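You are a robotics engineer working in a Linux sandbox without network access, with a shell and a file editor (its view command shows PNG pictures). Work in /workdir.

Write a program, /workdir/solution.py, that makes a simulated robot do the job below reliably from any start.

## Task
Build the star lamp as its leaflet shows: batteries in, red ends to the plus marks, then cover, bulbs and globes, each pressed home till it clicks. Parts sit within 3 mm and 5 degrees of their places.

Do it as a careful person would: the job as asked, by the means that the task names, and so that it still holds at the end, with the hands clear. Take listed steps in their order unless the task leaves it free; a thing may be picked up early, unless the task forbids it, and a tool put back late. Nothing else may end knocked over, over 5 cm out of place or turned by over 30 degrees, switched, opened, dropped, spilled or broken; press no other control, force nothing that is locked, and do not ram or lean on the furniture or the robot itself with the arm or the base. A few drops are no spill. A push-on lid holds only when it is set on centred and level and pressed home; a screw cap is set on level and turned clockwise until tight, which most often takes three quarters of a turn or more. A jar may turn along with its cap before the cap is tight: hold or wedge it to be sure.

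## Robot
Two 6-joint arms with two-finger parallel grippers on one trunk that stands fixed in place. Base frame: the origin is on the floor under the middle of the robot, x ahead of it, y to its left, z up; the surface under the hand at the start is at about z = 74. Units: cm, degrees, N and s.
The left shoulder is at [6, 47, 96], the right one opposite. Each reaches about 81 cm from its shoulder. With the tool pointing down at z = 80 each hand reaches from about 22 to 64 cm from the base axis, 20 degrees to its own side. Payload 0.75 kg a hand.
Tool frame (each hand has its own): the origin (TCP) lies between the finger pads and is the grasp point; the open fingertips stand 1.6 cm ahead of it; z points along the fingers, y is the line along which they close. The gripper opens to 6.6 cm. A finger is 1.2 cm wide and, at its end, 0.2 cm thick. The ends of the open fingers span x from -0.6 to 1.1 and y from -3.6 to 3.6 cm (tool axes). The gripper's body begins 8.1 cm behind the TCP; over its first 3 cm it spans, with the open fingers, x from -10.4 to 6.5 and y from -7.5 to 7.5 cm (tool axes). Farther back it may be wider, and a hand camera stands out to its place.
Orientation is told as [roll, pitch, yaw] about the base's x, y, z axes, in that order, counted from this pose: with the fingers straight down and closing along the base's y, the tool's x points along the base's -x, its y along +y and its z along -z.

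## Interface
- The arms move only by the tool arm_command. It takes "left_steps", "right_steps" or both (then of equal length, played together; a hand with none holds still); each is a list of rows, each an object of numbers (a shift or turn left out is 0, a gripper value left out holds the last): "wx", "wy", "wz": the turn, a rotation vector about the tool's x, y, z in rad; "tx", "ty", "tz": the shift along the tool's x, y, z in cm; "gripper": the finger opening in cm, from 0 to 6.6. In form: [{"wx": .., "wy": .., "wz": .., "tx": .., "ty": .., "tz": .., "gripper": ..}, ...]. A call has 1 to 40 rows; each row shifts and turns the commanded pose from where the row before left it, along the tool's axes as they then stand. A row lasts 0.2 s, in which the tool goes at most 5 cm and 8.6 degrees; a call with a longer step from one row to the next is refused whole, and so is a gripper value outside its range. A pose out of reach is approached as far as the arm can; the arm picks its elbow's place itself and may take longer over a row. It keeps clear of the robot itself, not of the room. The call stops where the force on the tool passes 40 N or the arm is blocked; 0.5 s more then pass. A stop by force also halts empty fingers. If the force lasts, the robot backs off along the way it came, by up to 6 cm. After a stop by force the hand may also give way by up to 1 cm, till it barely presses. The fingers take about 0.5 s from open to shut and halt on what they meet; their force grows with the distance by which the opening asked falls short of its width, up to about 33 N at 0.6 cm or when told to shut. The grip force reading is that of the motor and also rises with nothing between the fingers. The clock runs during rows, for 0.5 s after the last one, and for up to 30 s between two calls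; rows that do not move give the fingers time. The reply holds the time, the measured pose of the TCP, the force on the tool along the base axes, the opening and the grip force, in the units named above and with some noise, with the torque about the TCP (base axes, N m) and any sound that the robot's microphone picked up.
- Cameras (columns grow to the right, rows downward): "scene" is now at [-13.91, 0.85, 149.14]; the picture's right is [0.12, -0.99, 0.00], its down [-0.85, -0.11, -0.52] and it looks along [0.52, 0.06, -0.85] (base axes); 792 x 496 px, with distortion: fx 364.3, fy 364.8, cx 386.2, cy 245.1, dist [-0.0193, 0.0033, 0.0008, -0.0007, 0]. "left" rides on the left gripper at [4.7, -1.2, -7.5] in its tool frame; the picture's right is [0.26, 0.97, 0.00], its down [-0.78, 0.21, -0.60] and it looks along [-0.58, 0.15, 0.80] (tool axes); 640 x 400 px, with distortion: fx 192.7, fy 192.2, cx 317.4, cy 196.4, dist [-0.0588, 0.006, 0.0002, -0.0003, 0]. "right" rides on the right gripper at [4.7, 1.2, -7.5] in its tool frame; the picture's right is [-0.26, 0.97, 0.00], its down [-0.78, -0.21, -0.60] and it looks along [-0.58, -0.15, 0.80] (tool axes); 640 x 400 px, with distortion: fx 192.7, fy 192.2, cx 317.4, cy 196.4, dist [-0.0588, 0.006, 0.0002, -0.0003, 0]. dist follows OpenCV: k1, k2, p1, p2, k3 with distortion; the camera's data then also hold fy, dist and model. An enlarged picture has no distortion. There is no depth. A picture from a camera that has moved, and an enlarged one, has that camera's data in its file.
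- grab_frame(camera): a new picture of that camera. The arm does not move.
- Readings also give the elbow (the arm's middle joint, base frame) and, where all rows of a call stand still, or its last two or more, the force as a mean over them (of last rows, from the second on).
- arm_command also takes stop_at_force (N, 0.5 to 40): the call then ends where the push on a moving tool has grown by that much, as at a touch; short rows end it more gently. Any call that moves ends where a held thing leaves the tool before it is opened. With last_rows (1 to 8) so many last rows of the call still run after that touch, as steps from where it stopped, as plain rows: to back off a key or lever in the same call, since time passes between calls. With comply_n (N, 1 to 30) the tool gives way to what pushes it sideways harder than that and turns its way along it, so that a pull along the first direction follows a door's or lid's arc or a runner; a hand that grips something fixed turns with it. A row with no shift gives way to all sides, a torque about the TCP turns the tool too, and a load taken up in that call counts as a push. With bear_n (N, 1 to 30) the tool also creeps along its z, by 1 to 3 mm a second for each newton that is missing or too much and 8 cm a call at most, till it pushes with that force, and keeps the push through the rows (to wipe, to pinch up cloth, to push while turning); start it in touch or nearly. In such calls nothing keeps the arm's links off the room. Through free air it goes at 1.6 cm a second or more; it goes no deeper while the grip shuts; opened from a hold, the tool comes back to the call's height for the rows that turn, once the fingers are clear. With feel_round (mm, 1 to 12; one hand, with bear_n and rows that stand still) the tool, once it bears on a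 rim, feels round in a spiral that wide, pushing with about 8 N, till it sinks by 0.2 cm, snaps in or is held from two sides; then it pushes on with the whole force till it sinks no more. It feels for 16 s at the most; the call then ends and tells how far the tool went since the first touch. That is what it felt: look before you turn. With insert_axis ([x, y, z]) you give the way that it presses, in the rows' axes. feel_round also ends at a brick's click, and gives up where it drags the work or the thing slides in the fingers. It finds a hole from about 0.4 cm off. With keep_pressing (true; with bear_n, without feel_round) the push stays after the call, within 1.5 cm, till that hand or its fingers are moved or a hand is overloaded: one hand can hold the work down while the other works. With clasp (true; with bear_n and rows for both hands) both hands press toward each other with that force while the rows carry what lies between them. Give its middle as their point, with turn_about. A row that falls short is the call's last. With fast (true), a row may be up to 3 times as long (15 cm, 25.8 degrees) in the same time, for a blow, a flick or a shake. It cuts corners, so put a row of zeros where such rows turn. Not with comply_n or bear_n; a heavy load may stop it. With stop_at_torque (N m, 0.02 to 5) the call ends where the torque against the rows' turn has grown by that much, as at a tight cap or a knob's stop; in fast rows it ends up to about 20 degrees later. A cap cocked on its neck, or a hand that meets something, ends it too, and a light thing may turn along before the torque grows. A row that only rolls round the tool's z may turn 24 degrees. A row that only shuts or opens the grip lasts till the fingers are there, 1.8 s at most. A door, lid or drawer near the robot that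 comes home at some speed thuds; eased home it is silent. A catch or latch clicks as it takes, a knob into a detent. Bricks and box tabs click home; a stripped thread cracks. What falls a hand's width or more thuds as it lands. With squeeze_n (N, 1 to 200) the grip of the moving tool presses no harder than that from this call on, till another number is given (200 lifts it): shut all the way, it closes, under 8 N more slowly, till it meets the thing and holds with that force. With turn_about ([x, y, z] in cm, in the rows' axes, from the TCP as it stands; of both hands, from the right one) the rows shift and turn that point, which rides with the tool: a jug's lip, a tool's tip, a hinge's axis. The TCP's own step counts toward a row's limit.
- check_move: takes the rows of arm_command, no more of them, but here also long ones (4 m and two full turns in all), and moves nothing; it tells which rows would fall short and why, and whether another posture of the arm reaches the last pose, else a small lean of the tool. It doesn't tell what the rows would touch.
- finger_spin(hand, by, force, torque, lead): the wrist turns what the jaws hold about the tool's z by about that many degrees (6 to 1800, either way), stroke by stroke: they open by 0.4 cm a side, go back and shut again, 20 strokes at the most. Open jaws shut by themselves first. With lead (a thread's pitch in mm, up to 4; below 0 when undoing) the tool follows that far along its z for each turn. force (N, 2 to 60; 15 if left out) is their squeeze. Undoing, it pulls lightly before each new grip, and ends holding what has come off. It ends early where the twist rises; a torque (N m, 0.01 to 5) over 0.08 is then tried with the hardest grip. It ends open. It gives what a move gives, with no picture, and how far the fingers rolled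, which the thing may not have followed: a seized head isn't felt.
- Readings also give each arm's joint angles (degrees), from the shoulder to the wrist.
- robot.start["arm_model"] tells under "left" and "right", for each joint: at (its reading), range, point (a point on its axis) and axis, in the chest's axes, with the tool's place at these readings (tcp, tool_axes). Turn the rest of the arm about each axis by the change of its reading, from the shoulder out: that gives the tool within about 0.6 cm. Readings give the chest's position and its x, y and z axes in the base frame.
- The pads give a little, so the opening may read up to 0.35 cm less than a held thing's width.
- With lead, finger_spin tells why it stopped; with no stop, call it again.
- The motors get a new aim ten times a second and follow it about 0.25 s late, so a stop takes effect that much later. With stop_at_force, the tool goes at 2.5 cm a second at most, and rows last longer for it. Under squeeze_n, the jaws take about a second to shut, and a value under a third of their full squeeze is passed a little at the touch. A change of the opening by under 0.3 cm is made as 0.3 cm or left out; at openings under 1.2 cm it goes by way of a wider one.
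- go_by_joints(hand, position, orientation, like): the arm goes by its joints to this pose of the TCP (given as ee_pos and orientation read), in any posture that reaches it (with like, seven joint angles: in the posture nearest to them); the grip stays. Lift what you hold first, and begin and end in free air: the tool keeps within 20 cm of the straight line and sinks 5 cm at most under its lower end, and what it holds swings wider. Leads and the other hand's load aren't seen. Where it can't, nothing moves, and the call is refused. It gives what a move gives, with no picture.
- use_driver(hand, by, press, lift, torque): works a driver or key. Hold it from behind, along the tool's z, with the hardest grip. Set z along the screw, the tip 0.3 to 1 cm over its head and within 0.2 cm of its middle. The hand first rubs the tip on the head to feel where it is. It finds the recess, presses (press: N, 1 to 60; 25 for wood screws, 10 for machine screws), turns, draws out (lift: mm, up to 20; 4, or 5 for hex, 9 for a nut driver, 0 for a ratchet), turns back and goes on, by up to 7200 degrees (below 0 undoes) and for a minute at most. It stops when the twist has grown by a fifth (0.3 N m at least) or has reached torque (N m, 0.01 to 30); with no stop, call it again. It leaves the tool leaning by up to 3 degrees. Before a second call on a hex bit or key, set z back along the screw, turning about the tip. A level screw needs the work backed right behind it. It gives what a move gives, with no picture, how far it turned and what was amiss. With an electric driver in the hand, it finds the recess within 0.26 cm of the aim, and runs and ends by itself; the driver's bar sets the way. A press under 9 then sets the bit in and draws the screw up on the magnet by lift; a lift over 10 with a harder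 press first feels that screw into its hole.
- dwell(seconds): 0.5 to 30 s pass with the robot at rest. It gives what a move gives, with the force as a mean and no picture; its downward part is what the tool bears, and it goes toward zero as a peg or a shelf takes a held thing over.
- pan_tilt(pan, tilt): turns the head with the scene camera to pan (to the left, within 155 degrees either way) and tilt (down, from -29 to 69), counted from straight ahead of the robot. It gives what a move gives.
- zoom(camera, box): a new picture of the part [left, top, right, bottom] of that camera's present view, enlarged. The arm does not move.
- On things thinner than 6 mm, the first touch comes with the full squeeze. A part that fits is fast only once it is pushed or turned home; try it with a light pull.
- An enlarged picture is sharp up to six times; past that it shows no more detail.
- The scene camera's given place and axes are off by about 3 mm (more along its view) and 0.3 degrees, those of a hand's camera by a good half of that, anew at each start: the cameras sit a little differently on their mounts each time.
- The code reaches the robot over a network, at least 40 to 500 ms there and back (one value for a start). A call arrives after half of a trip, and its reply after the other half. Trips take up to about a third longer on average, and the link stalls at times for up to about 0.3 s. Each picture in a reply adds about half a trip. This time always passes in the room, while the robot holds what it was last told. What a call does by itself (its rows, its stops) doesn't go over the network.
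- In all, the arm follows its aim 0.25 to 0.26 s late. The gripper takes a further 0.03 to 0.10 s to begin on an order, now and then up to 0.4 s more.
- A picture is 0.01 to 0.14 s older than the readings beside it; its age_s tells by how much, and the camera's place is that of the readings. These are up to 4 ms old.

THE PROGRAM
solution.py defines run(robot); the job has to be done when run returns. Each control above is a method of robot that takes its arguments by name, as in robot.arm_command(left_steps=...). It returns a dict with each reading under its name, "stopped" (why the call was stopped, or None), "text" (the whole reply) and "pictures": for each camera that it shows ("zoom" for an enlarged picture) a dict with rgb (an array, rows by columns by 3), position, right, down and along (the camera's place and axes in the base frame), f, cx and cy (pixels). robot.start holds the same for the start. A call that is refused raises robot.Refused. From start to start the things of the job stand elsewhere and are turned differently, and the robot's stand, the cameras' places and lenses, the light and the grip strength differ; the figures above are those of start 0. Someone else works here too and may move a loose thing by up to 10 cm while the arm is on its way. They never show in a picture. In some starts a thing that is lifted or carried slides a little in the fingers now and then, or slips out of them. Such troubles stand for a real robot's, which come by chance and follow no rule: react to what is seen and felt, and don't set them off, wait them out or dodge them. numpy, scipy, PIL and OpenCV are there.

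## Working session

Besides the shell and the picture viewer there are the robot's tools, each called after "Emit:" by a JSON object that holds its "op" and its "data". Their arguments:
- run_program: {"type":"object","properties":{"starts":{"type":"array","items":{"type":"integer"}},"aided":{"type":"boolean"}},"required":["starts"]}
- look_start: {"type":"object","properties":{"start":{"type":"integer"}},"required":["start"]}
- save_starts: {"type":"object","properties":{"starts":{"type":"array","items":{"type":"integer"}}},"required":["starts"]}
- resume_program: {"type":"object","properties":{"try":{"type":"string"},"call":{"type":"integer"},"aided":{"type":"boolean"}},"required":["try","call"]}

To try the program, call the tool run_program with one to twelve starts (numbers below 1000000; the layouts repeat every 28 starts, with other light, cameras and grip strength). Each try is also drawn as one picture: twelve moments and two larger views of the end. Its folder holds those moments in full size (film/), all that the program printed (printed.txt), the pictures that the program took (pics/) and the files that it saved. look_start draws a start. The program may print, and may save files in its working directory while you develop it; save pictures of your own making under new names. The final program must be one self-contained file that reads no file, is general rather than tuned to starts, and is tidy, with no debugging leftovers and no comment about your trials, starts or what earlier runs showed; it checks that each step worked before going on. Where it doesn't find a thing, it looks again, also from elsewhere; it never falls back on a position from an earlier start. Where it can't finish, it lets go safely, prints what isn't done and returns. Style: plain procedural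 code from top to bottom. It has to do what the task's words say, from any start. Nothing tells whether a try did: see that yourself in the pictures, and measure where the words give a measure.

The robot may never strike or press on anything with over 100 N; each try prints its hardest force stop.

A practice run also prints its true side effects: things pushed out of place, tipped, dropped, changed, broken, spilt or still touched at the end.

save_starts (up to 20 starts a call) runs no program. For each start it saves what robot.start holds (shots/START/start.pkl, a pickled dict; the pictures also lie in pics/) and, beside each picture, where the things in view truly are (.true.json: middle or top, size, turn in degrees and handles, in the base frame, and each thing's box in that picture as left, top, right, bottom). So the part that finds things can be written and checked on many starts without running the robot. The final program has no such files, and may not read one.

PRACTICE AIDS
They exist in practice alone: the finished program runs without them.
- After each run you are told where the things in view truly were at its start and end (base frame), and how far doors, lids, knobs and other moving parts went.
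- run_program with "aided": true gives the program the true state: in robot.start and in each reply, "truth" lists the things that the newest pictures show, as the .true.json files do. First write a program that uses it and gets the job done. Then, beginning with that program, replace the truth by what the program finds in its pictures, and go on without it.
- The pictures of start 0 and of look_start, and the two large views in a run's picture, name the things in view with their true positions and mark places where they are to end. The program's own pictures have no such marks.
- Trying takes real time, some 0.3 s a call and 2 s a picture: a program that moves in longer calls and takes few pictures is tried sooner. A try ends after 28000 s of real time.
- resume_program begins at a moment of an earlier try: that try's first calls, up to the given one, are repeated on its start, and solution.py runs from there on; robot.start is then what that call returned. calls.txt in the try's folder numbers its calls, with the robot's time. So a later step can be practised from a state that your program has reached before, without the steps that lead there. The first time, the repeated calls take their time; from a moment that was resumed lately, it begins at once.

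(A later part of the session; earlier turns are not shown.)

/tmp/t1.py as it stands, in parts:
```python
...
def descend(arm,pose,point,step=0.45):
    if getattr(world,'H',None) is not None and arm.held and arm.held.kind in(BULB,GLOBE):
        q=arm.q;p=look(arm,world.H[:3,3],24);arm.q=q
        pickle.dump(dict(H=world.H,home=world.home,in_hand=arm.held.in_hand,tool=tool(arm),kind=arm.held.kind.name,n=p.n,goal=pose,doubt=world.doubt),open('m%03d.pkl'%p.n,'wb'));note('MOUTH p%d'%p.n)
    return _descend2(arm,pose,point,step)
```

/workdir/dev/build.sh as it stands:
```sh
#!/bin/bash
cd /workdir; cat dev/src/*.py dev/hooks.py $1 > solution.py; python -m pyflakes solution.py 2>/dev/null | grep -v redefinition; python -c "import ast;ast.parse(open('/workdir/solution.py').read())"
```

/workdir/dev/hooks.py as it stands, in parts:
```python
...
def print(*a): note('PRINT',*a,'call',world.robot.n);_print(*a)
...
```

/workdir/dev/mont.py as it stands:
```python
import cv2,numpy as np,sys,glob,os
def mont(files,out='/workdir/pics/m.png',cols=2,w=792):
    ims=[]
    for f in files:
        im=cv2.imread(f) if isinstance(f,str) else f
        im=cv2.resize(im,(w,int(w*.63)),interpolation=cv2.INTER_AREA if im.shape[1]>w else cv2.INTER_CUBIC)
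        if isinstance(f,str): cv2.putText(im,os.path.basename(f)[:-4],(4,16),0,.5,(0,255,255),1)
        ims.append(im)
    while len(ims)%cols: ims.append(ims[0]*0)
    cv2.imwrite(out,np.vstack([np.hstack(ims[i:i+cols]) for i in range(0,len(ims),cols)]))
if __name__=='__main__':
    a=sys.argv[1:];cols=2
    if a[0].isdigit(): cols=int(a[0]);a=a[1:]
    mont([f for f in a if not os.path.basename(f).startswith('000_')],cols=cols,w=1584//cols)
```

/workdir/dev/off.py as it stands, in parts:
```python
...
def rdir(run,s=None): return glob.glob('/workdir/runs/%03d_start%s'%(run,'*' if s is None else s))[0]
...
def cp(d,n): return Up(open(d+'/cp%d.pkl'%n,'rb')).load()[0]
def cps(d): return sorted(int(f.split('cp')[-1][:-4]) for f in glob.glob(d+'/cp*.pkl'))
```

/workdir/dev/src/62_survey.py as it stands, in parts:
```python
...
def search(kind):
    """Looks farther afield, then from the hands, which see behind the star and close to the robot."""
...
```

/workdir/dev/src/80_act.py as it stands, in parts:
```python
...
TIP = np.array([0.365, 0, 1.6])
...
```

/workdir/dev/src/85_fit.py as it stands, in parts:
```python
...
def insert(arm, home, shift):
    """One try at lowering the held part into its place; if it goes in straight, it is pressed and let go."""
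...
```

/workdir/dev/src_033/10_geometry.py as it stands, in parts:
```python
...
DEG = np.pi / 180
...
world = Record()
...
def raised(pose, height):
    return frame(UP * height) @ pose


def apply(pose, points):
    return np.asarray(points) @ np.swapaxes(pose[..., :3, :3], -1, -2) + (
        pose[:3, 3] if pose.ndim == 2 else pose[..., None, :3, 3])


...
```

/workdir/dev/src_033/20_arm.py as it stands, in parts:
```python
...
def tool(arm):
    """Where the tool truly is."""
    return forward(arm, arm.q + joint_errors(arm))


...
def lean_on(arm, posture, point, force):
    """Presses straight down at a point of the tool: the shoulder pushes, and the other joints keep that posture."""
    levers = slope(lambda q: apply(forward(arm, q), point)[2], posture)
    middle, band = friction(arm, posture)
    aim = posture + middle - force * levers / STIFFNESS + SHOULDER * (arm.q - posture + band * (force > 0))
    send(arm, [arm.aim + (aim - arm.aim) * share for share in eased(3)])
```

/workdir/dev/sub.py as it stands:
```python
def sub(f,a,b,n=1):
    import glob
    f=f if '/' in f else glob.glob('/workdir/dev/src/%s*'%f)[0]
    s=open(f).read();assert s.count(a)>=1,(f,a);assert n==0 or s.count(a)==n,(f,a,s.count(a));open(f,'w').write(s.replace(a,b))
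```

```bash
cd /workdir; cat > dev/t_rest.py <<'E'
import glob,re,sys,numpy as np
runs=sys.argv[2:];kind=sys.argv[1]
for d in sorted(sum([glob.glob('/workdir/runs/%03d_start*'%int(r)) for r in runs],[])):
    L=[re.sub(' +',' ',l).replace('[ ','[') for l in open(d+'/log.txt')]
    for i,l in enumerate(L):
        m=re.search(r'INSERT (\w+) (\w+) (\[.*?\]) (\[.*?\]).*(left|right) tilt (\d+)',l)
        if not m or m.group(1)!=kind: continue
        j=i-1;rows=[]
        while 'lined' not in L[j]:
            k=re.search(r'(down\d+|lean \d+) \[(.*?)\]',L[j])
            if k: rows.append((k.group(1),np.array(k.group(2).split(),float)))
            j-=1
        rows=rows[::-1]
        nxt=next((x for x in L[i+1:] if 'POKE' in x or 'INSERT' in x or 'PLAN' in x),'')
        print(d[-11:].replace('_start',':'),m.group(2),m.group(4),m.group(5)[0],m.group(6),'xy',rows[0][1][:2],'yaw %.1f'%rows[0][1][5],'h',[float(r[1][2]) for r in rows if r[0]!='lean 3'],('poke '+nxt.split()[4]) if 'POKE' in nxt else '')
E
python dev/t_rest.py cover 33 34; python dev/t_rest.py battery 33 34
```

```text
033:41 OK [0. 0.] r 27 xy [-0.01 -0.01] yaw 0.2 h [0.05, -0.02, -0.01, -0.04] 
033:46 OK [0. 0.] l 19 xy [-0.06  0.02] yaw -0.2 h [0.05, 0.01, 0.04, -0.07] 
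033:48 OK [0. 0.] r 19 xy [-0.03  0.02] yaw 0.2 h [0.08, 0.06, 0.02, -0.06] 
033:49 RESTS [0. 0.] r 13 xy [0.06 0.1 ] yaw 0.1 h [0.3, 0.32, 0.3, 0.3] poke True
033:50 RESTS [0. 0.] r 41 xy [0.01 0.01] yaw -0.1 h [0.06, 0.03, 0.03, -0.01] poke True
033:51 OK [0. 0.] l 12 xy [-0.02 -0.11] yaw -0.2 h [0.1, 0.09, 0.06, 0.0] 
033:52 OK [0. 0.] r 34 xy [-0.01  0.01] yaw 0.0 h [0.08, -0.01, -0.1] 
033:53 OK [0. 0.] r 19 xy [0.   0.02] yaw 0.1 h [0.08, 0.03, 0.04, -0.07] 
033:54 RESTS [0. 0.] r 41 xy [-0.01 -0.03] yaw 0.0 h [0.07, 0.04, 0.05, 0.04] poke True
033:55 OK [0. 0.] r 28 xy [0.04 0.05] yaw 0.0 h [0.06, 0.03, 0.03, -0.08] 
033:60 OK [0. 0.] r 7 xy [0.03 0.07] yaw -0.1 h [0.35, 0.22] 
033:75 MISS [0. 0.] l 13 xy [ 0.12 -0.06] yaw 0.0 h [0.5] 
033:75 RESTS [0. 0.] l 12 xy [ 0.2  -0.12] yaw 0.1 h [0.46, 0.45, 0.33, 0.33] poke False
033:75 OK [0. 0.] l 6 xy [ 0.05 -0.05] yaw 0.1 h [0.12, 0.04] 
034:49 RESTS [0. 0.] r 20 xy [-0.03  0.03] yaw -0.2 h [0.08, 0.04, 0.05, 0.02] poke True
034:52 RESTS [0. 0.] r 27 xy [-0.03 -0.02] yaw 0.0 h [0.04, -0.01, -0.01, -0.04] poke True
034:53 RESTS [0. 0.] r 21 xy [ 0.02 -0.06] yaw 0.1 h [0.06, 0.04, 0.03, 0.03] poke True
034:55 OK [0. 0.] r 20 xy [0.01 0.05] yaw -0.2 h [0.08, 0.04, 0.02, -0.16] 
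034:75 RESTS [0. 0.] l 12 xy [ 0.16 -0.03] yaw -0.2 h [0.44, 0.34, 0.31, 0.32] poke False
034:75 OK [0. 0.] l 6 xy [-0.01 -0.06] yaw 0.1 h [0.08, 0.01, -0.05] 
033:41 RESTS [0. 0.] r 35 xy [0.08 0.04] yaw -0.5 h [0.4, 0.38, 0.37, 0.34] poke True
033:41 RESTS [0. 0.] r 21 xy [0.14 0.03] yaw 0.1 h [0.21, 0.19, 0.19, 0.19] poke True
033:46 MISS [0. 0.] l 23 xy [ 0.02 -0.18] yaw -0.1 h [1.66] 
033:46 OK [0. 0.] l 22 xy [ 0.14 -0.05] yaw -0.1 h [0.22, -0.12] 
033:46 RESTS [0. 0.] l 30 xy [ 0.05 -0.18] yaw -0.1 h [0.49, 0.45, 0.45, 0.47] poke True
033:48 OK [0. 0.] r 20 xy [ 0.04 -0.02] yaw 0.3 h [0.4, -0.02] 
033:48 RESTS [0. 0.] r 22 xy [0.06 0.14] yaw -0.2 h [0.48, 0.48, 0.47, 0.49] poke True
033:49 OK [0. 0.] r 13 xy [0.04 0.01] yaw 0.1 h [-0.05] 
033:49 OK [0. 0.] r 28 xy [-0.04  0.04] yaw 0.1 h [0.23, -0.11] 
033:50 OK [0. 0.] l 23 xy [0.08 0.06] yaw 0.1 h [0.26, -0.06] 
033:50 RESTS [0. 0.] l 36 xy [ 0.07 -0.06] yaw -0.4 h [0.27, 0.3, 0.3, 0.3] poke True
033:51 OK [0. 0.] l 7 xy [-0.   -0.04] yaw -0.2 h [-0.1] 
033:51 OK [0. 0.] l 15 xy [0.09 0.02] yaw -0.2 h [0.26, -0.11] 
033:52 RESTS [0. 0.] r 36 xy [0.02 0.05] yaw 0.1 h [0.38, 0.36, 0.34, 0.34] poke True
033:52 RESTS [0. 0.] r 40 xy [0.01 0.08] yaw 0.2 h [0.35, 0.32, 0.31, 0.31] poke True
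033:53 OK [0. 0.] r 23 xy [ 0.04 -0.02] yaw -0.0 h [0.05, -0.15] 
033:53 RESTS [0. 0.] r 15 xy [0.01 0.15] yaw -0.1 h [0.36, 0.26, 0.25, 0.18] poke True
033:54 RESTS [0. 0.] l 15 xy [ 0.12 -0.06] yaw 0.1 h [0.41, 0.24, 0.17, 0.13] poke True
033:54 OK [0. 0.] l 22 xy [-0.    0.06] yaw -0.1 h [0.06, -0.08] 
033:55 OK [0. 0.] r 29 xy [0.04 0.04] yaw -0.1 h [-0.01, -0.03, -0.05, -0.13] 
033:55 MISS [0. 0.] l 36 xy [ 0.2 -0.2] yaw -0.3 h [0.78] 
033:55 RESTS [0. 0.] l 36 xy [ 0.26 -0.18] yaw -0.2 h [0.75, 0.76, 0.74, 0.74] poke True
033:60 OK [0. 0.] r 16 xy [0.11 0.08] yaw 0.1 h [0.1, -0.03] 
033:60 MISS [0. 0.] r 6 xy [0.2  0.29] yaw 0.1 h [1.63] 
033:60 OK [0. 0.] r 4 xy [ 0.03 -0.08] yaw 0.0 h [0.2, -0.28] 
033:75 OK [0. 0.] l 11 xy [0.05 0.06] yaw 0.0 h [0.1, -0.04] 
033:75 OK [0. 0.] l 10 xy [ 0.11 -0.  ] yaw -0.1 h [0.27, -0.05] 
034:49 OK [0. 0.] l 23 xy [ 0.06 -0.15] yaw 0.0 h [0.24, -0.11] 
034:49 RESTS [0. 0.] r 16 xy [0.1 0.1] yaw 0.1 h [0.11, 0.06, 0.06, 0.05] poke True
034:52 RESTS [0. 0.] r 29 xy [0.06 0.07] yaw -0.0 h [0.13, 0.12, 0.11, 0.03] poke True
034:52 RESTS [0. 0.] r 36 xy [0.09 0.12] yaw 0.3 h [0.2, 0.06, 0.02, 0.02] poke True
034:53 OK [0. 0.] r 22 xy [-0.01 -0.07] yaw 0.2 h [0.23, -0.18] 
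034:53 RESTS [0. 0.] r 17 xy [0.17 0.12] yaw -0.0 h [0.5, 0.28, 0.25, 0.25] poke True
034:55 RESTS [0. 0.] r 35 xy [ 0.04 -0.01] yaw 0.1 h [0.24, 0.14, 0.13, 0.12] poke True
034:55 OK [0. 0.] r 17 xy [0.05 0.05] yaw -0.0 h [0.01, -0.22] 
034:75 MISS [0. 0.] l 12 xy [ 0.09 -0.1 ] yaw -0.2 h [1.75] 
034:75 OK [0. 0.] l 12 xy [0.06 0.04] yaw -0.1 h [0.45, 0.03] 
034:75 OK [0. 0.] l 16 xy [0.04 0.03] yaw -0.2 h [0.21, -0.15] 
```

```bash
cd /workdir; grep -h "stopped in" runs/03[34]_start*/log.txt | grep -v PRINT | cut -c1-420; cat > /tmp/q.py <<'E'
exec(open('/workdir/dev/off.py').read())
d=rdir(33,49)
for n in cps(d):
    w=cp(d,n)
    if 146<w['t']<157 or 252<w['t']<276:
        a=w['arms'][0 if w['t']<200 else 1];world.errors=w['errors']
        print(n,'%.0f'%w['t'],a.q/DEG,'lead',(a.aim-a.q)/DEG,apply(tool(a),TIP),a.force,a.width)
E
python /tmp/q.py; sed -n '62,70p;128,133p' runs/033_start49/calls.txt | cut -c1-260
```

```text
  155 !! ['stopped in row 1 (left hand): the force on the tool passed its limit at 40 N (the readings are from after the stop); the commanded pose is now the measured one']
  273 !! ['stopped in row 1 (right hand): the force on the tool passed its limit at 44 N (the readings are from after the stop); the commanded pose is now the measured one']
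61 147 [-58.22  49.02  69.98 -23.04  67.13 -73.17] lead [ 0.08  0.26  0.99 -0.75 -0.65  0.58] [25.66 -1.32 76.46] [-0.5, 0.3, 3.6] 3.01
62 149 [-58.17  49.14  70.25 -23.5   66.6  -72.52] lead [ 0.08  0.3   1.14 -0.67 -0.88  0.35] [25.62 -1.38 76.26] [1.6, -3.4, 2.9] 3.01
63 150 [-58.17  49.32  70.97 -23.45  65.39 -72.5 ] lead [ 0.09  0.51  0.65 -0.82 -0.29  0.4 ] [25.66 -1.28 75.73] [1.4, -2.7, 4.3] 3.01
64 152 [-58.16  50.28  70.8  -23.43  64.84 -72.22] lead [ 0.1   0.52 -0.08 -1.12 -0.17  0.51] [25.69 -1.22 74.92] [-6.6, 9.7, 3.8] 3.01
65 153 [-58.1   51.25  70.54 -23.97  64.35 -71.85] lead [ 0.04  0.47  0.1  -0.74 -0.45  0.51] [25.63 -1.28 74.19] [-6.8, 10.4, 4.8] 3.01
66 154 [-58.12  51.4   70.45 -24.    64.26 -71.93] lead [-0.11  0.62  0.15 -0.77 -0.6   0.71] [25.63 -1.32 74.1 ] [-8.2, 13.6, 7.6] 3.08
68 157 [-58.07  51.49  70.31 -24.48  64.87 -71.49] lead [-0.09 -0.77  0.62 -0.15 -0.65 -0.09] [25.44 -1.29 74.17] [2.0, -2.4, -2.3] 1.46
121 252 [  63.32   46.02   77.88    9.82   59.96 -141.02] lead [-0.13  0.01 -0.13 -0.06  0.06  0.34] [25.55 -1.57 73.94] [-2.1, -3.6, 6.3] 1.31
122 255 [  63.28   41.82   77.66    9.68   64.78 -140.4 ] lead [-0.09 -2.36 -0.36 -0.29  0.3   0.36] [25.49 -1.76 77.75] [1.6, 1.2, -5.4] 1.3
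125 267 [ 52.26  22.92 113.04  -1.37  40.33  59.41] lead [ 0.03 -1.83  0.26 -0.89  0.27  1.24] [ 30.03 -15.89  77.97] [5.6, 8.5, -4.4] 1.3
126 269 [ 52.53  27.46 113.44  -2.56  36.    61.01] lead [ 0.16  0.21  0.2  -0.85  0.26  1.09] [ 29.85 -16.01  74.82] [0.9, 1.3, 3.2] 1.3
127 270 [ 52.47  28.31 113.48  -2.66  35.35  61.36] lead [-0.09  0.09 -0.12 -0.99  0.28  0.93] [ 29.81 -16.11  74.24] [-1.9, -2.6, 3.6] 1.3
128 272 [ 52.39  28.84 113.31  -2.82  34.93  61.32] lead [-0.05  0.43 -0.33 -1.01 -0.16  1.1 ] [ 29.92 -16.08  73.94] [-6.0, -6.3, 11.1] 1.3
130 274 [ 52.22  28.76 113.3   -3.21  35.67  61.27] lead [-0.01 -0.81 -0.1  -0.46  0.52  0.6 ] [ 29.97 -16.41  73.99] [0.7, 1.2, -3.3] 2.11
131 275 [ 52.24  28.77 113.27  -3.55  35.62  62.05] lead [-0.02 -0.82 -0.07 -0.13  0.57 -0.19] [ 30.05 -16.39  74.01] [4.4, 3.5, -0.9] 1.33
62 148.6 s arm_command
63 149.9 s arm_command
64 151.5 s arm_command
65 153.1 s arm_command
66 154.4 s arm_command
67 155.4 s arm_command
68 156.8 s arm_command
69 157.8 s arm_command
70 160.2 s arm_command
128 271.8 s arm_command
129 272.8 s arm_command
130 274.2 s arm_command
131 275.4 s arm_command
132 277.8 s arm_command
133 282.9 s arm_command
```

```bash
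cd /workdir; python - <<'E'
import sys;sys.path.insert(0,'dev')
from sub import sub
sub('80','''    descend(arm, pose, TIP, 0.7)
    if arm.push > 8:
        lean_on(arm, arm.q, TIP, 0)
''','''    descend(arm, pose, TIP, 0.7)
    ease_off(arm)
''')
sub('80','''    descend(arm, raised(goal, -0.1), TIP)
''','''    descend(arm, raised(goal, -0.1), TIP)
    ease_off(arm)
''')
sub('80','''def grasp(arm''','''def ease_off(arm):
    """Takes the arm's weight off the fingertips, so that they can slide."""
    if arm.push > 6:
        lean_on(arm, arm.q, TIP, 0)


def grasp(arm''')
E
echo > /tmp/t0.py; dev/build.sh /tmp/t0.py; rm -rf dev/src_035; cp -r dev/src dev/src_035; df -h /workdir | tail -1
```

```text
/dev/vda        252G  7.8G   74G  10% /
```

Emit:
{"op": "run_program", "data": {"starts": [112,113,114,115,117,118,119,120,121,122,123,124]}}

```text
start 112: the program ran to its end; ended at 1169 s after 563 calls; force stops 0; side effects: none; picture: runs/035_start112/film.png
truly, at the start (base frame, cm): marquee star middle [56.1, 0.0, 76.7], turned -90.0 degrees; green battery middle [33.1, -19.8, 74.7], turned -155.0 degrees; green battery middle [40.9, -12.5, 75.6], turned -15.0 degrees; battery cover middle [43.4, -36.2, 75.9], turned -90.0 degrees; amber bulb middle [49.0, 16.0, 75.6], turned 15.0 degrees; amber bulb middle [37.7, 18.8, 74.6], turned -147.0 degrees; amber bulb middle [41.5, 18.6, 75.5], turned 67.0 degrees; amber bulb middle [50.3, 31.9, 75.5], turned -14.0 degrees; amber bulb middle [44.1, 37.3, 75.5], turned -96.0 degrees; white globe middle [54.8, 32.2, 76.7], turned 39.0 degrees; white globe middle [64.9, 33.2, 76.7], turned 54.0 degrees; white globe middle [61.5, -15.8, 76.7], turned -32.0 degrees; white globe middle [68.7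, -24.0, 76.7], turned -53.0 degrees; white globe middle [70.3, -32.2, 76.7], turned 75.0 degrees; star lamp board middle [56.2, 0.0, 74.9], turned -90.0 degrees
truly, at the end (base frame, cm): marquee star middle [51.9, -3.2, 76.7], turned -99.0 degrees; green battery middle [49.4, -2.9, 76.4], turned -98.0 degrees; green battery middle [51.9, -3.2, 76.5], turned -98.0 degrees; battery cover middle [50.7, -3.1, 78.3], turned 81.0 degrees; amber bulb middle [54.3, 4.1, 79.1], turned 99.0 degrees; amber bulb middle [45.0, 2.5, 79.1], turned -156.0 degrees; amber bulb middle [58.6, -4.2, 79.1], turned -122.0 degrees; amber bulb middle [52.0, -10.9, 79.1], turned -80.0 degrees; white globe middle [54.3, 4.1, 79.5], turned 122.0 degrees; white globe middle [45.0, 2.5, 79.5], turned -75.0 degrees; white globe middle [43.6, -6.8, 79.5], turned 58.0 degrees; white globe middle [52.0, -10.9, 79.5], turned -116.0 degrees; white globe middle [58.6, -4.2, 79.5], turned 86.0 degrees
The lamp is built: every part has clicked home.

start 113: the program ran to its end; ended at 1043 s after 569 calls; force stops 0; side effects: none; picture: runs/035_start113/film.png
truly, at the start (base frame, cm): marquee star middle [56.1, 0.0, 76.7], turned -90.0 degrees; green battery middle [40.0, -14.0, 75.6], turned 83.0 degrees; green battery middle [22.9, -8.4, 74.7], turned 10.0 degrees; battery cover middle [49.2, -31.9, 75.9], turned -132.0 degrees; amber bulb middle [35.1, 19.5, 74.6], turned -119.0 degrees; amber bulb middle [40.0, 32.5, 75.5], turned -27.0 degrees; amber bulb middle [42.5, 20.0, 75.5], turned 122.0 degrees; amber bulb middle [49.8, 35.2, 75.5], turned -33.0 degrees; amber bulb middle [50.8, 29.5, 75.5], turned -20.0 degrees; white globe middle [56.8, 23.8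, 76.7], turned 163.0 degrees; white globe middle [68.1, 24.0, 76.7], turned -37.0 degrees; white globe middle [56.1, -23.5, 76.7], turned -172.0 degrees; white globe middle [70.6, -29.0, 76.7], turned -170.0 degrees; white globe middle [64.1, -35.8, 76.7], turned 28.0 degrees; star lamp board middle [56.2, 0.0, 74.9], turned -90.0 degrees
truly, at the end (base frame, cm): marquee star middle [52.7, -2.8, 76.7], turned -97.0 degrees; green battery middle [52.8, -2.8, 76.5], turned -97.0 degrees; green battery middle [31.0, -15.8, 74.7], turned 0.0 degrees; battery cover middle [49.2, -31.9, 75.9], turned -132.0 degrees; amber bulb middle [35.1, 19.5, 74.6], turned -119.0 degrees; amber bulb middle [40.4, 32.3, 75.6], turned -31.0 degrees; amber bulb middle [42.6, 20.4, 75.6], turned 77.0 degrees; amber bulb middle [50.2, 35.0, 75.6], turned -29.0 degrees; amber bulb middle [51.2, 29.4, 75.6], turned -23.0 degrees; white globe middle [56.8, 23.8, 76.7], turned 163.0 degrees; white globe middle [68.1, 24.0, 76.7], turned -37.0 degrees; white globe middle [56.1, -23.5, 76.7], turned -172.0 degrees; white globe middle [70.6, -29.0, 76.7], turned -170.0 degrees; white globe middle [64.1, -35.8, 76.7], turned 28.0 degrees
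Setback: the battery is not where it was.
Setback: the battery does not go in.
Setback: the battery does not go in.
Setback: the battery is not in the fingers as it should be.
Setback: the battery is not in the fingers as it should be.
Setback: the battery is not in the fingers as it should be.
Setback: the battery is not in the fingers as it should be.
Setback: the battery is not in the fingers as it should be.
Setback: the battery is not in the fingers as it should be.
Setback: the battery is not in the fingers as it should be.
Setback: the battery is not in the fingers as it should be.
Not done: 1 x battery, 1 x cover, 5 x bulb, 5 x globe.

start 114: the program ran to its end; ended at 993 s after 560 calls; force stops 0; side effects: none; picture: runs/035_start114/film.png
truly, at the start (base frame, cm): marquee star middle [56.1, -5.0, 76.7], turned -90.0 degrees; green battery middle [48.3, -43.4, 75.6], turned -107.0 degrees; green battery middle [34.7, -26.6, 74.7], turned 49.0 degrees; battery cover middle [48.1, -34.9, 75.9], turned -77.0 degrees; amber bulb middle [30.6, -16.9, 74.7], turned 17.0 degrees; amber bulb middle [49.7, 28.2, 75.5], turned -80.0 degrees; amber bulb middle [41.5, 14.4, 75.6], turned 43.0 degrees; amber bulb middle [46.0, 26.4, 75.5], turned -1.0 degrees; amber bulb middle [42.2, 26.4, 75.6], turned 67.0 degrees; white globe middle [64.5, 22.2, 76.7], turned -138.0 degrees; white globe middle [58.6, 26.2, 76.7], turned 123.0 degrees; white globe middle [64.9, -37.8, 76.7], turned 49.0 degrees; white globe middle [56.6, -41.3, 76.7], turned -71.0 degrees; white globe middle [67.7, -25.4, 76.7], turned -90.0 degrees; star lamp board middle [56.2, -5.0, 74.9], turned -90.0 degrees
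truly, at the end (base frame, cm): marquee star middle [56.0, -4.9, 76.7], turned -90.0 degrees; green battery middle [53.6, -4.9, 76.5], turned -91.0 degrees; green battery middle [56.1, -4.9, 76.4], turned -90.0 degrees; battery cover middle [54.8, -4.9, 78.3], turned 90.0 degrees; amber bulb middle [48.3, -9.6, 79.1], turned -71.0 degrees; amber bulb middle [57.4, 2.7, 79.1], turned 144.0 degrees; white globe middle [48.4, -0.1, 79.5], turned -157.0 degrees; white globe middle [57.4, 2.7, 79.5], turned 154.0 degrees; white globe middle [48.3, -9.6, 79.5], turned -25.0 degrees; white globe middle [57.3, -12.5, 79.5], turned 112.0 degrees; white globe middle [62.8, -4.9, 79.5], turned -106.0 degrees
The lamp is built: every part has clicked home.

start 115: the program ran to its end; ended at 897 s after 542 calls; force stops 0; side effects: none; picture: runs/035_start115/film.png
truly, at the start (base frame, cm): marquee star middle [56.1, 0.0, 76.7], turned -90.0 degrees; green battery middle [51.1, -35.0, 75.6], turned 67.0 degrees; green battery middle [42.1, -16.2, 75.6], turned -91.0 degrees; battery cover middle [43.3, -27.2, 75.9], turned 9.0 degrees; amber bulb middle [38.1, -14.9, 74.6], turned -101.0 degrees; amber bulb middle [43.1, 19.2, 75.5], turned -70.0 degrees; amber bulb middle [48.0, 16.1, 75.5], turned -29.0 degrees; amber bulb middle [42.0, 33.2, 75.5], turned 3.0 degrees; amber bulb middle [40.5, 29.4, 75.5], turned -54.0 degrees; white globe middle [58.8, 26.8, 76.7], turned 104.0 degrees; white globe middle [59.6, 32.3, 76.7], turned 36.0 degrees; white globe middle [68.3, -15.1, 76.7], turned 90.0 degrees; white globe middle [71.3, -25.7, 76.7], turned 150.0 degrees; white globe middle [55.5, -28.9, 76.7], turned 1.0 degrees; star lamp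 board middle [56.2, 0.0, 74.9], turned -90.0 degrees
truly, at the end (base frame, cm): marquee star middle [51.0, -0.5, 76.7], turned -91.0 degrees; green battery middle [51.1, -0.5, 76.4], turned -90.0 degrees; green battery middle [48.5, -0.5, 76.5], turned -91.0 degrees; battery cover middle [49.8, -0.5, 78.3], turned -91.0 degrees; amber bulb middle [52.2, -8.2, 79.1], turned 64.0 degrees; amber bulb middle [57.8, -0.6, 79.1], turned -145.0 degrees; amber bulb middle [52.4, 7.0, 79.1], turned 129.0 degrees; amber bulb middle [43.3, -5.2, 79.1], turned 121.0 degrees; amber bulb middle [43.4, 4.2, 79.1], turned 150.0 degrees; white globe middle [52.4, 7.0, 79.5], turned -148.0 degrees; white globe middle [43.4, 4.2, 79.5], turned -5.0 degrees; white globe middle [57.8, -0.6, 79.5], turned 135.0 degrees; white globe middle [52.2, -8.2, 79.5], turned 156.0 degrees; white globe middle [43.3, -5.2, 79.5], turned 59.0 degrees
Setback: the bulb is not where it was.
The lamp is built: every part has clicked home.

start 117: the program ran to its end; ended at 1137 s after 647 calls; force stops 0; side effects: none; picture: runs/035_start117/film.png
truly, at the start (base frame, cm): marquee star middle [61.1, -5.0, 76.7], turned -90.0 degrees; green battery middle [39.8, -29.7, 74.7], turned -75.0 degrees; green battery middle [36.4, -20.4, 74.7], turned -48.0 degrees; battery cover middle [50.4, -40.6, 75.9], turned -123.0 degrees; amber bulb middle [46.3, 20.3, 75.5], turned -7.0 degrees; amber bulb middle [53.4, 14.4, 75.5], turned 82.0 degrees; amber bulb middle [41.7, 13.4, 74.6], turned 171.0 degrees; amber bulb middle [48.7, 24.6, 75.5], turned -75.0 degrees; amber bulb middle [39.9, 32.6, 74.7], turned 162.0 degrees; white globe middle [57.8, 18.4, 76.7],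 turned -63.0 degrees; white globe middle [72.9, 18.0, 76.7], turned 3.0 degrees; white globe middle [65.0, -21.1, 76.7], turned 28.0 degrees; white globe middle [67.7, -33.7, 76.7], turned -23.0 degrees; white globe middle [62.9, -39.2, 76.7], turned -127.0 degrees
truly, at the end (base frame, cm): marquee star middle [57.2, -5.8, 76.7], turned -87.0 degrees; green battery middle [54.7, -5.9, 76.4], turned -85.0 degrees; green battery middle [57.2, -5.8, 76.4], turned -86.0 degrees; battery cover middle [56.0, -5.8, 78.3], turned 93.0 degrees; amber bulb middle [58.0, 1.9, 79.1], turned 104.0 degrees; amber bulb middle [58.9, -13.3, 79.1], turned -89.0 degrees; amber bulb middle [49.8, -10.9, 79.1], turned 85.0 degrees; amber bulb middle [64.0, -5.4, 79.1], turned -143.0 degrees; amber bulb middle [49.2, -1.5, 79.1], turned 151.0 degrees; white globe middle [49.2, -1.5, 79.5], turned -12.0 degrees; white globe middle [58.0, 1.9, 79.5], turned 58.0 degrees; white globe middle [58.9, -13.3, 79.5], turned 18.0 degrees; white globe middle [64.0, -5.4, 79.5], turned -38.0 degrees; white globe middle [49.8, -10.9, 79.5], turned -109.0 degrees
Setback: the cover is not where it was.
The lamp is built: every part has clicked home.

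start 118: the program ran to its end; ended at 1330 s after 661 calls; force stops 0; side effects: none; picture: runs/035_start118/film.png
truly, at the start (base frame, cm): marquee star middle [56.1, 0.0, 76.7], turned -90.0 degrees; green battery middle [43.1, -22.7, 75.7], turned -122.0 degrees; green battery middle [38.3, -13.4, 75.4], turned 175.0 degrees; battery cover middle [48.1, -33.4, 75.9], turned 9.0 degrees; amber bulb middle [41.6, 17.5, 75.5], turned -146.0 degrees; amber bulb middle [39.7, 34.7, 75.5], turned -42.0 degrees; amber bulb middle [49.4, 28.3, 75.5], turned 177.0 degrees; amber bulb middle [42.7, 26.2, 75.5], turned -98.0 degrees; amber bulb middle [43.7, 36.6, 75.5], turned 173.0 degrees; white globe middle [63.4, 35.5, 76.7], turned 85.0 degrees; white globe middle [57.6, 35.1, 76.7], turned 59.0 degrees; white globe middle [69.0, -19.9, 76.7], turned -47.0 degrees; white globe middle [58.7, -19.6, 76.7], turned 23.0 degrees; white globe middle [57.0, -32.1, 76.7], turned -164.0 degrees; star lamp board middle [56.2, 0.0, 74.9], turned -90.0 degrees
truly, at the end (base frame, cm): marquee star middle [52.3, -1.7, 76.7], turned -89.0 degrees; green battery middle [49.8, -1.8, 76.5], turned -89.0 degrees; green battery middle [52.3, -1.7, 76.4], turned -89.0 degrees; battery cover middle [51.1, -1.7, 78.3], turned -89.0 degrees; amber bulb middle [53.6, -9.3, 79.1], turned -45.0 degrees; amber bulb middle [44.5, 2.9, 79.1], turned -163.0 degrees; amber bulb middle [44.6, -6.5, 79.1], turned 125.0 degrees; amber bulb middle [59.1, -1.7, 79.1], turned 171.0 degrees; amber bulb middle [53.5, 5.9, 79.1], turned 35.0 degrees; white globe middle [53.5, 5.9, 79.5], turned -67.0 degrees; white globe middle [44.5, 2.9, 79.5], turned 113.0 degrees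; white globe middle [59.1, -1.7, 79.5], turned -39.0 degrees; white globe middle [53.6, -9.3, 79.5], turned -76.0 degrees; white globe middle [44.6, -6.5, 79.5], turned -97.0 degrees
Setback: the bulb does not go in.
The lamp is built: every part has clicked home.

start 119: the program ran to its end; ended at 1027 s after 602 calls; force stops 0; side effects: none; picture: runs/035_start119/film.png
truly, at the start (base frame, cm): marquee star middle [56.1, -5.0, 76.7], turned -90.0 degrees; green battery middle [31.8, -16.2, 74.7], turned -126.0 degrees; green battery middle [43.7, -32.3, 75.6], turned 125.0 degrees; battery cover middle [44.9, -41.8, 75.9], turned 153.0 degrees; amber bulb middle [30.7, 20.7, 74.7], turned 124.0 degrees; amber bulb middle [50.0, 33.4, 75.5], turned 44.0 degrees; amber bulb middle [32.9, 19.5, 74.6], turned -167.0 degrees; amber bulb middle [42.3, 14.8, 75.6], turned -17.0 degrees; amber bulb middle [30.0, 14.7, 74.6], turned 43.0 degrees; white globe middle [66.7, 16.9, 76.7], turned -67.0 degrees; white globe middle [56.4, 19.7, 76.7], turned 88.0 degrees; white globe middle [63.7, -40.2, 76.7], turned 31.0 degrees; white globe middle [56.3, -38.9, 76.7], turned -3.0 degrees; white globe middle [72.0, -29.3, 76.7], turned -10.0 degrees; star lamp board middle [56.2, -5.0, 74.9], turned -90.0 degrees
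truly, at the end (base frame, cm): marquee star middle [55.2, -5.3, 76.7], turned -89.0 degrees; green battery middle [52.7, -5.3, 76.4], turned -88.0 degrees; green battery middle [55.2, -5.3, 76.4], turned -88.0 degrees; battery cover middle [54.0, -5.3, 78.3], turned -89.0 degrees; amber bulb middle [62.0, -5.1, 79.1], turned -167.0 degrees; amber bulb middle [56.6, -12.8, 79.1], turned 54.0 degrees; amber bulb middle [47.6, -10.1, 79.1], turned 119.0 degrees; amber bulb middle [47.4, -0.7, 79.1], turned 86.0 degrees; white globe middle [56.3, 2.4, 79.5], turned -144.0 degrees; white globe middle [47.4, -0.7, 79.5], turned 98.0 degrees; white globe middle [47.6, -10.1, 79.5], turned -20.0 degrees; white globe middle [56.6, -12.8, 79.5], turned 21.0 degrees; white globe middle [62.0, -5.1, 79.5], turned 9.0 degrees
The lamp is built: every part has clicked home.

start 120: the program ran to its end; ended at 1127 s after 569 calls; force stops 0; side effects: none; picture: runs/035_start120/film.png
truly, at the start (base frame, cm): marquee star middle [56.1, 0.0, 76.7], turned -90.0 degrees; green battery middle [25.3, -8.6, 74.7], turned 26.0 degrees; green battery middle [42.7, -36.8, 75.6], turned 177.0 degrees; battery cover middle [47.0, -26.3, 75.9], turned -171.0 degrees; amber bulb middle [48.5, -14.1, 75.5], turned -36.0 degrees; amber bulb middle [33.8, 17.1, 74.6], turned 31.0 degrees; amber bulb middle [41.7, 37.5, 75.5], turned -39.0 degrees; amber bulb middle [43.5, 33.3, 75.5], turned -40.0 degrees; amber bulb middle [29.2, 18.5, 74.6], turned -54.0 degrees; white globe middle [69.0, 28.8, 76.7], turned 128.0 degrees; white globe middle [62.0, 30.4, 76.7], turned -72.0 degrees; white globe middle [58.3, -25.3, 76.7], turned -66.0 degrees; white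 globe middle [65.3, -19.7, 76.7], turned 162.0 degrees; white globe middle [62.2, -31.9, 76.7], turned -178.0 degrees; star lamp board middle [56.2, 0.0, 74.9], turned -90.0 degrees
truly, at the end (base frame, cm): marquee star middle [51.2, -1.1, 76.7], turned -92.0 degrees; green battery middle [51.3, -1.1, 76.4], turned -91.0 degrees; green battery middle [48.8, -1.1, 76.4], turned -92.0 degrees; battery cover middle [50.1, -1.1, 78.3], turned 88.0 degrees; amber bulb middle [58.1, -1.3, 79.1], turned -77.0 degrees; amber bulb middle [43.7, 3.8, 79.1], turned 173.0 degrees; amber bulb middle [52.7, 6.4, 79.1], turned 123.0 degrees; amber bulb middle [43.5, -5.6, 79.1], turned 118.0 degrees; amber bulb middle [52.3, -8.8, 79.1], turned -146.0 degrees; white globe middle [52.7, 6.4, 79.5], turned 88.0 degrees; white globe middle [43.7, 3.8, 79.5], turned 136.0 degrees; white globe middle [43.5, -5.6, 79.5], turned 163.0 degrees; white globe middle [58.1, -1.3, 79.5], turned 152.0 degrees; white globe middle [52.3, -8.8, 79.5], turned 70.0 degrees
The lamp is built: every part has clicked home.

start 121: the program ran to its end; ended at 937 s after 549 calls; force stops 0; side effects: none; picture: runs/035_start121/film.png
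truly, at the start (base frame, cm): marquee star middle [56.1, -5.0, 76.7], turned -90.0 degrees; green battery middle [37.2, -23.7, 75.2], turned -27.0 degrees; green battery middle [45.3, -29.3, 75.6], turned 122.0 degrees; battery cover middle [42.9, -38.2, 75.9], turned -10.0 degrees; amber bulb middle [44.4, 28.3, 75.5], turned -54.0 degrees; amber bulb middle [50.8, 11.7, 75.5], turned -27.0 degrees; amber bulb middle [30.6, 10.7, 74.6], turned 33.0 degrees; amber bulb middle [36.4, 11.8, 74.6], turned 104.0 degrees; amber bulb middle [46.6, 16.3, 75.6], turned -63.0 degrees; white globe middle [67.7, 17.2, 76.7], turned -173.0 degrees; white globe middle [63.4, 12.1, 76.7], turned 3.0 degrees; white globe middle [56.8, -39.9, 76.7], turned -110.0 degrees; white globe middle [68.8, -20.4, 76.7], turned 42.0 degrees; white globe middle [53.8, -28.3, 76.7], turned -12.0 degrees; star lamp board middle [56.2, -5.0, 74.9], turned -90.0 degrees
truly, at the end (base frame, cm): marquee star middle [55.3, -5.6, 76.7], turned -90.0 degrees; green battery middle [52.8, -5.6, 76.4], turned -89.0 degrees; green battery middle [55.3, -5.6, 76.4], turned -89.0 degrees; battery cover middle [54.1, -5.6, 78.3], turned -90.0 degrees; amber bulb middle [56.6, -13.2, 79.1], turned -82.0 degrees; amber bulb middle [56.5, 2.0, 79.1], turned 103.0 degrees; amber bulb middle [47.6, -10.3, 79.1], turned 140.0 degrees; amber bulb middle [62.1, -5.6, 79.1], turned -140.0 degrees; white globe middle [56.5, 2.0, 79.5], turned 169.0 degrees; white globe middle [47.6, -0.9, 79.5], turned 13.0 degrees; white globe middle [47.6, -10.3, 79.5], turned -42.0 degrees; white globe middle [62.1, -5.6, 79.5], turned 54.0 degrees; white globe middle [56.6, -13.2, 79.5], turned -90.0 degrees
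The lamp is built: every part has clicked home.

start 122: the program ran to its end; ended at 918 s after 588 calls; force stops 0; side effects: none; picture: runs/035_start122/film.png
truly, at the start (base frame, cm): marquee star middle [56.1, 0.0, 76.7], turned -90.0 degrees; green battery middle [45.9, -25.5, 75.6], turned -84.0 degrees; green battery middle [50.7, -28.4, 75.6], turned -20.0 degrees; battery cover middle [37.9, -19.6, 75.7], turned 108.0 degrees; amber bulb middle [40.4, 16.9, 75.6], turned -16.0 degrees; amber bulb middle [48.2, 32.7, 75.6], turned -43.0 degrees; amber bulb middle [43.5, 19.9, 75.5], turned 44.0 degrees; amber bulb middle [45.2, 38.2, 75.5], turned -13.0 degrees; amber bulb middle [42.8, 33.5, 75.5], turned -19.0 degrees; white globe middle [58.2, 33.7, 76.7], turned 59.0 degrees; white globe middle [52.6, 36.1, 76.7], turned 59.0 degrees; white globe middle [70.9, -31.7, 76.7], turned -116.0 degrees; white globe middle [52.3, -37.6, 76.7], turned 42.0 degrees; white globe middle [59.4, -25.8, 76.7], turned -72.0 degrees; star lamp board middle [56.2, 0.0, 74.9], turned -90.0 degrees
truly, at the end (base frame, cm): marquee star middle [51.2, 0.2, 76.7], turned -90.0 degrees; green battery middle [51.3, 0.2, 76.5], turned -90.0 degrees; green battery middle [48.7, 0.2, 76.4], turned -90.0 degrees; battery cover middle [50.0, 0.2, 78.3], turned -90.0 degrees; amber bulb middle [58.0, 0.2, 79.1], turned 152.0 degrees; amber bulb middle [52.5, -7.4, 79.1], turned 147.0 degrees; amber bulb middle [52.5, 7.8, 79.1], turned 91.0 degrees; amber bulb middle [43.5, -4.5, 79.1], turned 150.0 degrees; white globe middle [52.5, 7.8, 79.5], turned -3.0 degrees; white globe middle [43.6, 4.9, 79.5], turned -166.0 degrees; white globe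 middle [58.0, 0.2, 79.5], turned -98.0 degrees; white globe middle [52.5, -7.4, 79.5], turned -124.0 degrees; white globe middle [43.5, -4.5, 79.5], turned -67.0 degrees
The lamp is built: every part has clicked home.

start 123: the program ran to its end; ended at 1107 s after 623 calls; force stops 0; side effects: none; picture: runs/035_start123/film.png
truly, at the start (base frame, cm): marquee star middle [56.1, 0.0, 76.7], turned -90.0 degrees; green battery middle [44.6, -38.2, 75.6], turned -58.0 degrees; green battery middle [41.6, -15.5, 75.6], turned -102.0 degrees; battery cover middle [46.7, -29.0, 75.9], turned -90.0 degrees; amber bulb middle [49.7, 22.0, 75.5], turned 45.0 degrees; amber bulb middle [27.3, 16.9, 74.6], turned -19.0 degrees; amber bulb middle [46.3, 35.0, 75.5], turned 23.0 degrees; amber bulb middle [35.2, 23.2, 74.6], turned -1.0 degrees; amber bulb middle [50.3, 37.5, 75.5], turned 45.0 degrees; white globe middle [65.9, 24.6, 76.7], turned -110.0 degrees; white globe middle [52.8, 17.2, 76.7], turned 155.0 degrees; white globe middle [53.9, -26.7, 76.7], turned -150.0 degrees; white globe middle [57.1, -36.0, 76.7], turned -116.0 degrees; white globe middle [73.1, -25.4, 76.7], turned -153.0 degrees; star lamp board middle [56.2, 0.0, 74.9], turned -90.0 degrees
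truly, at the end (base frame, cm): marquee star middle [51.5, -1.2, 76.7], turned -91.0 degrees; green battery middle [51.5, -1.2, 76.4], turned -91.0 degrees; green battery middle [49.0, -1.2, 76.5], turned -91.0 degrees; battery cover middle [50.3, -1.2, 78.3], turned 89.0 degrees; amber bulb middle [52.6, -8.8, 79.1], turned -166.0 degrees; amber bulb middle [52.9, 6.4, 79.1], turned 113.0 degrees; amber bulb middle [43.7, -5.7, 79.1], turned 163.0 degrees; white globe middle [52.9, 6.4, 79.5], turned -112.0 degrees; white globe middle [43.9, 3.7, 79.5], turned 3.0 degrees; white globe middle [52.6, -8.8, 79.5], turned 120.0 degrees; white globe middle [43.7, -5.7, 79.5], turned 142.0 degrees; white globe middle [58.3, -1.4, 79.5], turned -126.0 degrees
The lamp is built: every part has clicked home.

start 124: the program ran to its end; ended at 1160 s after 632 calls; force stops 0; side effects: none; picture: runs/035_start124/film.png
truly, at the start (base frame, cm): marquee star middle [56.1, 0.0, 76.7], turned -90.0 degrees; green battery middle [50.9, -37.1, 75.6], turned 87.0 degrees; green battery middle [46.5, -19.6, 75.6], turned 78.0 degrees; battery cover middle [35.6, -24.1, 75.5], turned 51.0 degrees; amber bulb middle [43.8, 21.8, 75.5], turned 64.0 degrees; amber bulb middle [42.3, 16.0, 75.5], turned -62.0 degrees; amber bulb middle [49.7, 31.8, 75.6], turned -25.0 degrees; amber bulb middle [46.7, 21.8, 75.5], turned -56.0 degrees; amber bulb middle [50.3, 36.1, 75.5], turned -82.0 degrees; white globe middle [65.9, 19.2, 76.7], turned 139.0 degrees; white globe middle [61.9, 25.0, 76.7], turned -139.0 degrees; white globe middle [67.0, -26.6, 76.7], turned -149.0 degrees; white globe middle [64.1, -34.5, 76.7], turned -72.0 degrees; white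 globe middle [56.6, -36.0, 76.7], turned -57.0 degrees; star lamp board middle [56.2, 0.0, 74.9], turned -90.0 degrees
truly, at the end (base frame, cm): marquee star middle [51.7, -0.4, 76.7], turned -88.0 degrees; battery cover middle [50.5, -0.4, 78.3], turned 93.0 degrees; amber bulb middle [53.3, -7.9, 79.1], turned -101.0 degrees; amber bulb middle [43.9, 4.0, 79.1], turned 54.0 degrees; amber bulb middle [44.3, -5.4, 79.1], turned 132.0 degrees; amber bulb middle [58.5, -0.1, 79.1], turned 112.0 degrees; amber bulb middle [52.7, 7.3, 79.1], turned 94.0 degrees; white globe middle [52.7, 7.3, 79.5], turned 33.0 degrees; white globe middle [43.9, 4.0, 79.5], turned 157.0 degrees; white globe middle [58.5, -0.1, 79.5], turned -150.0 degrees; white globe middle [53.3, -7.9, 79.5], turned -149.0 degrees; white globe middle [44.3, -5.4, 79.5], turned -35.0 degrees
The lamp is built: every part has clicked home.
```

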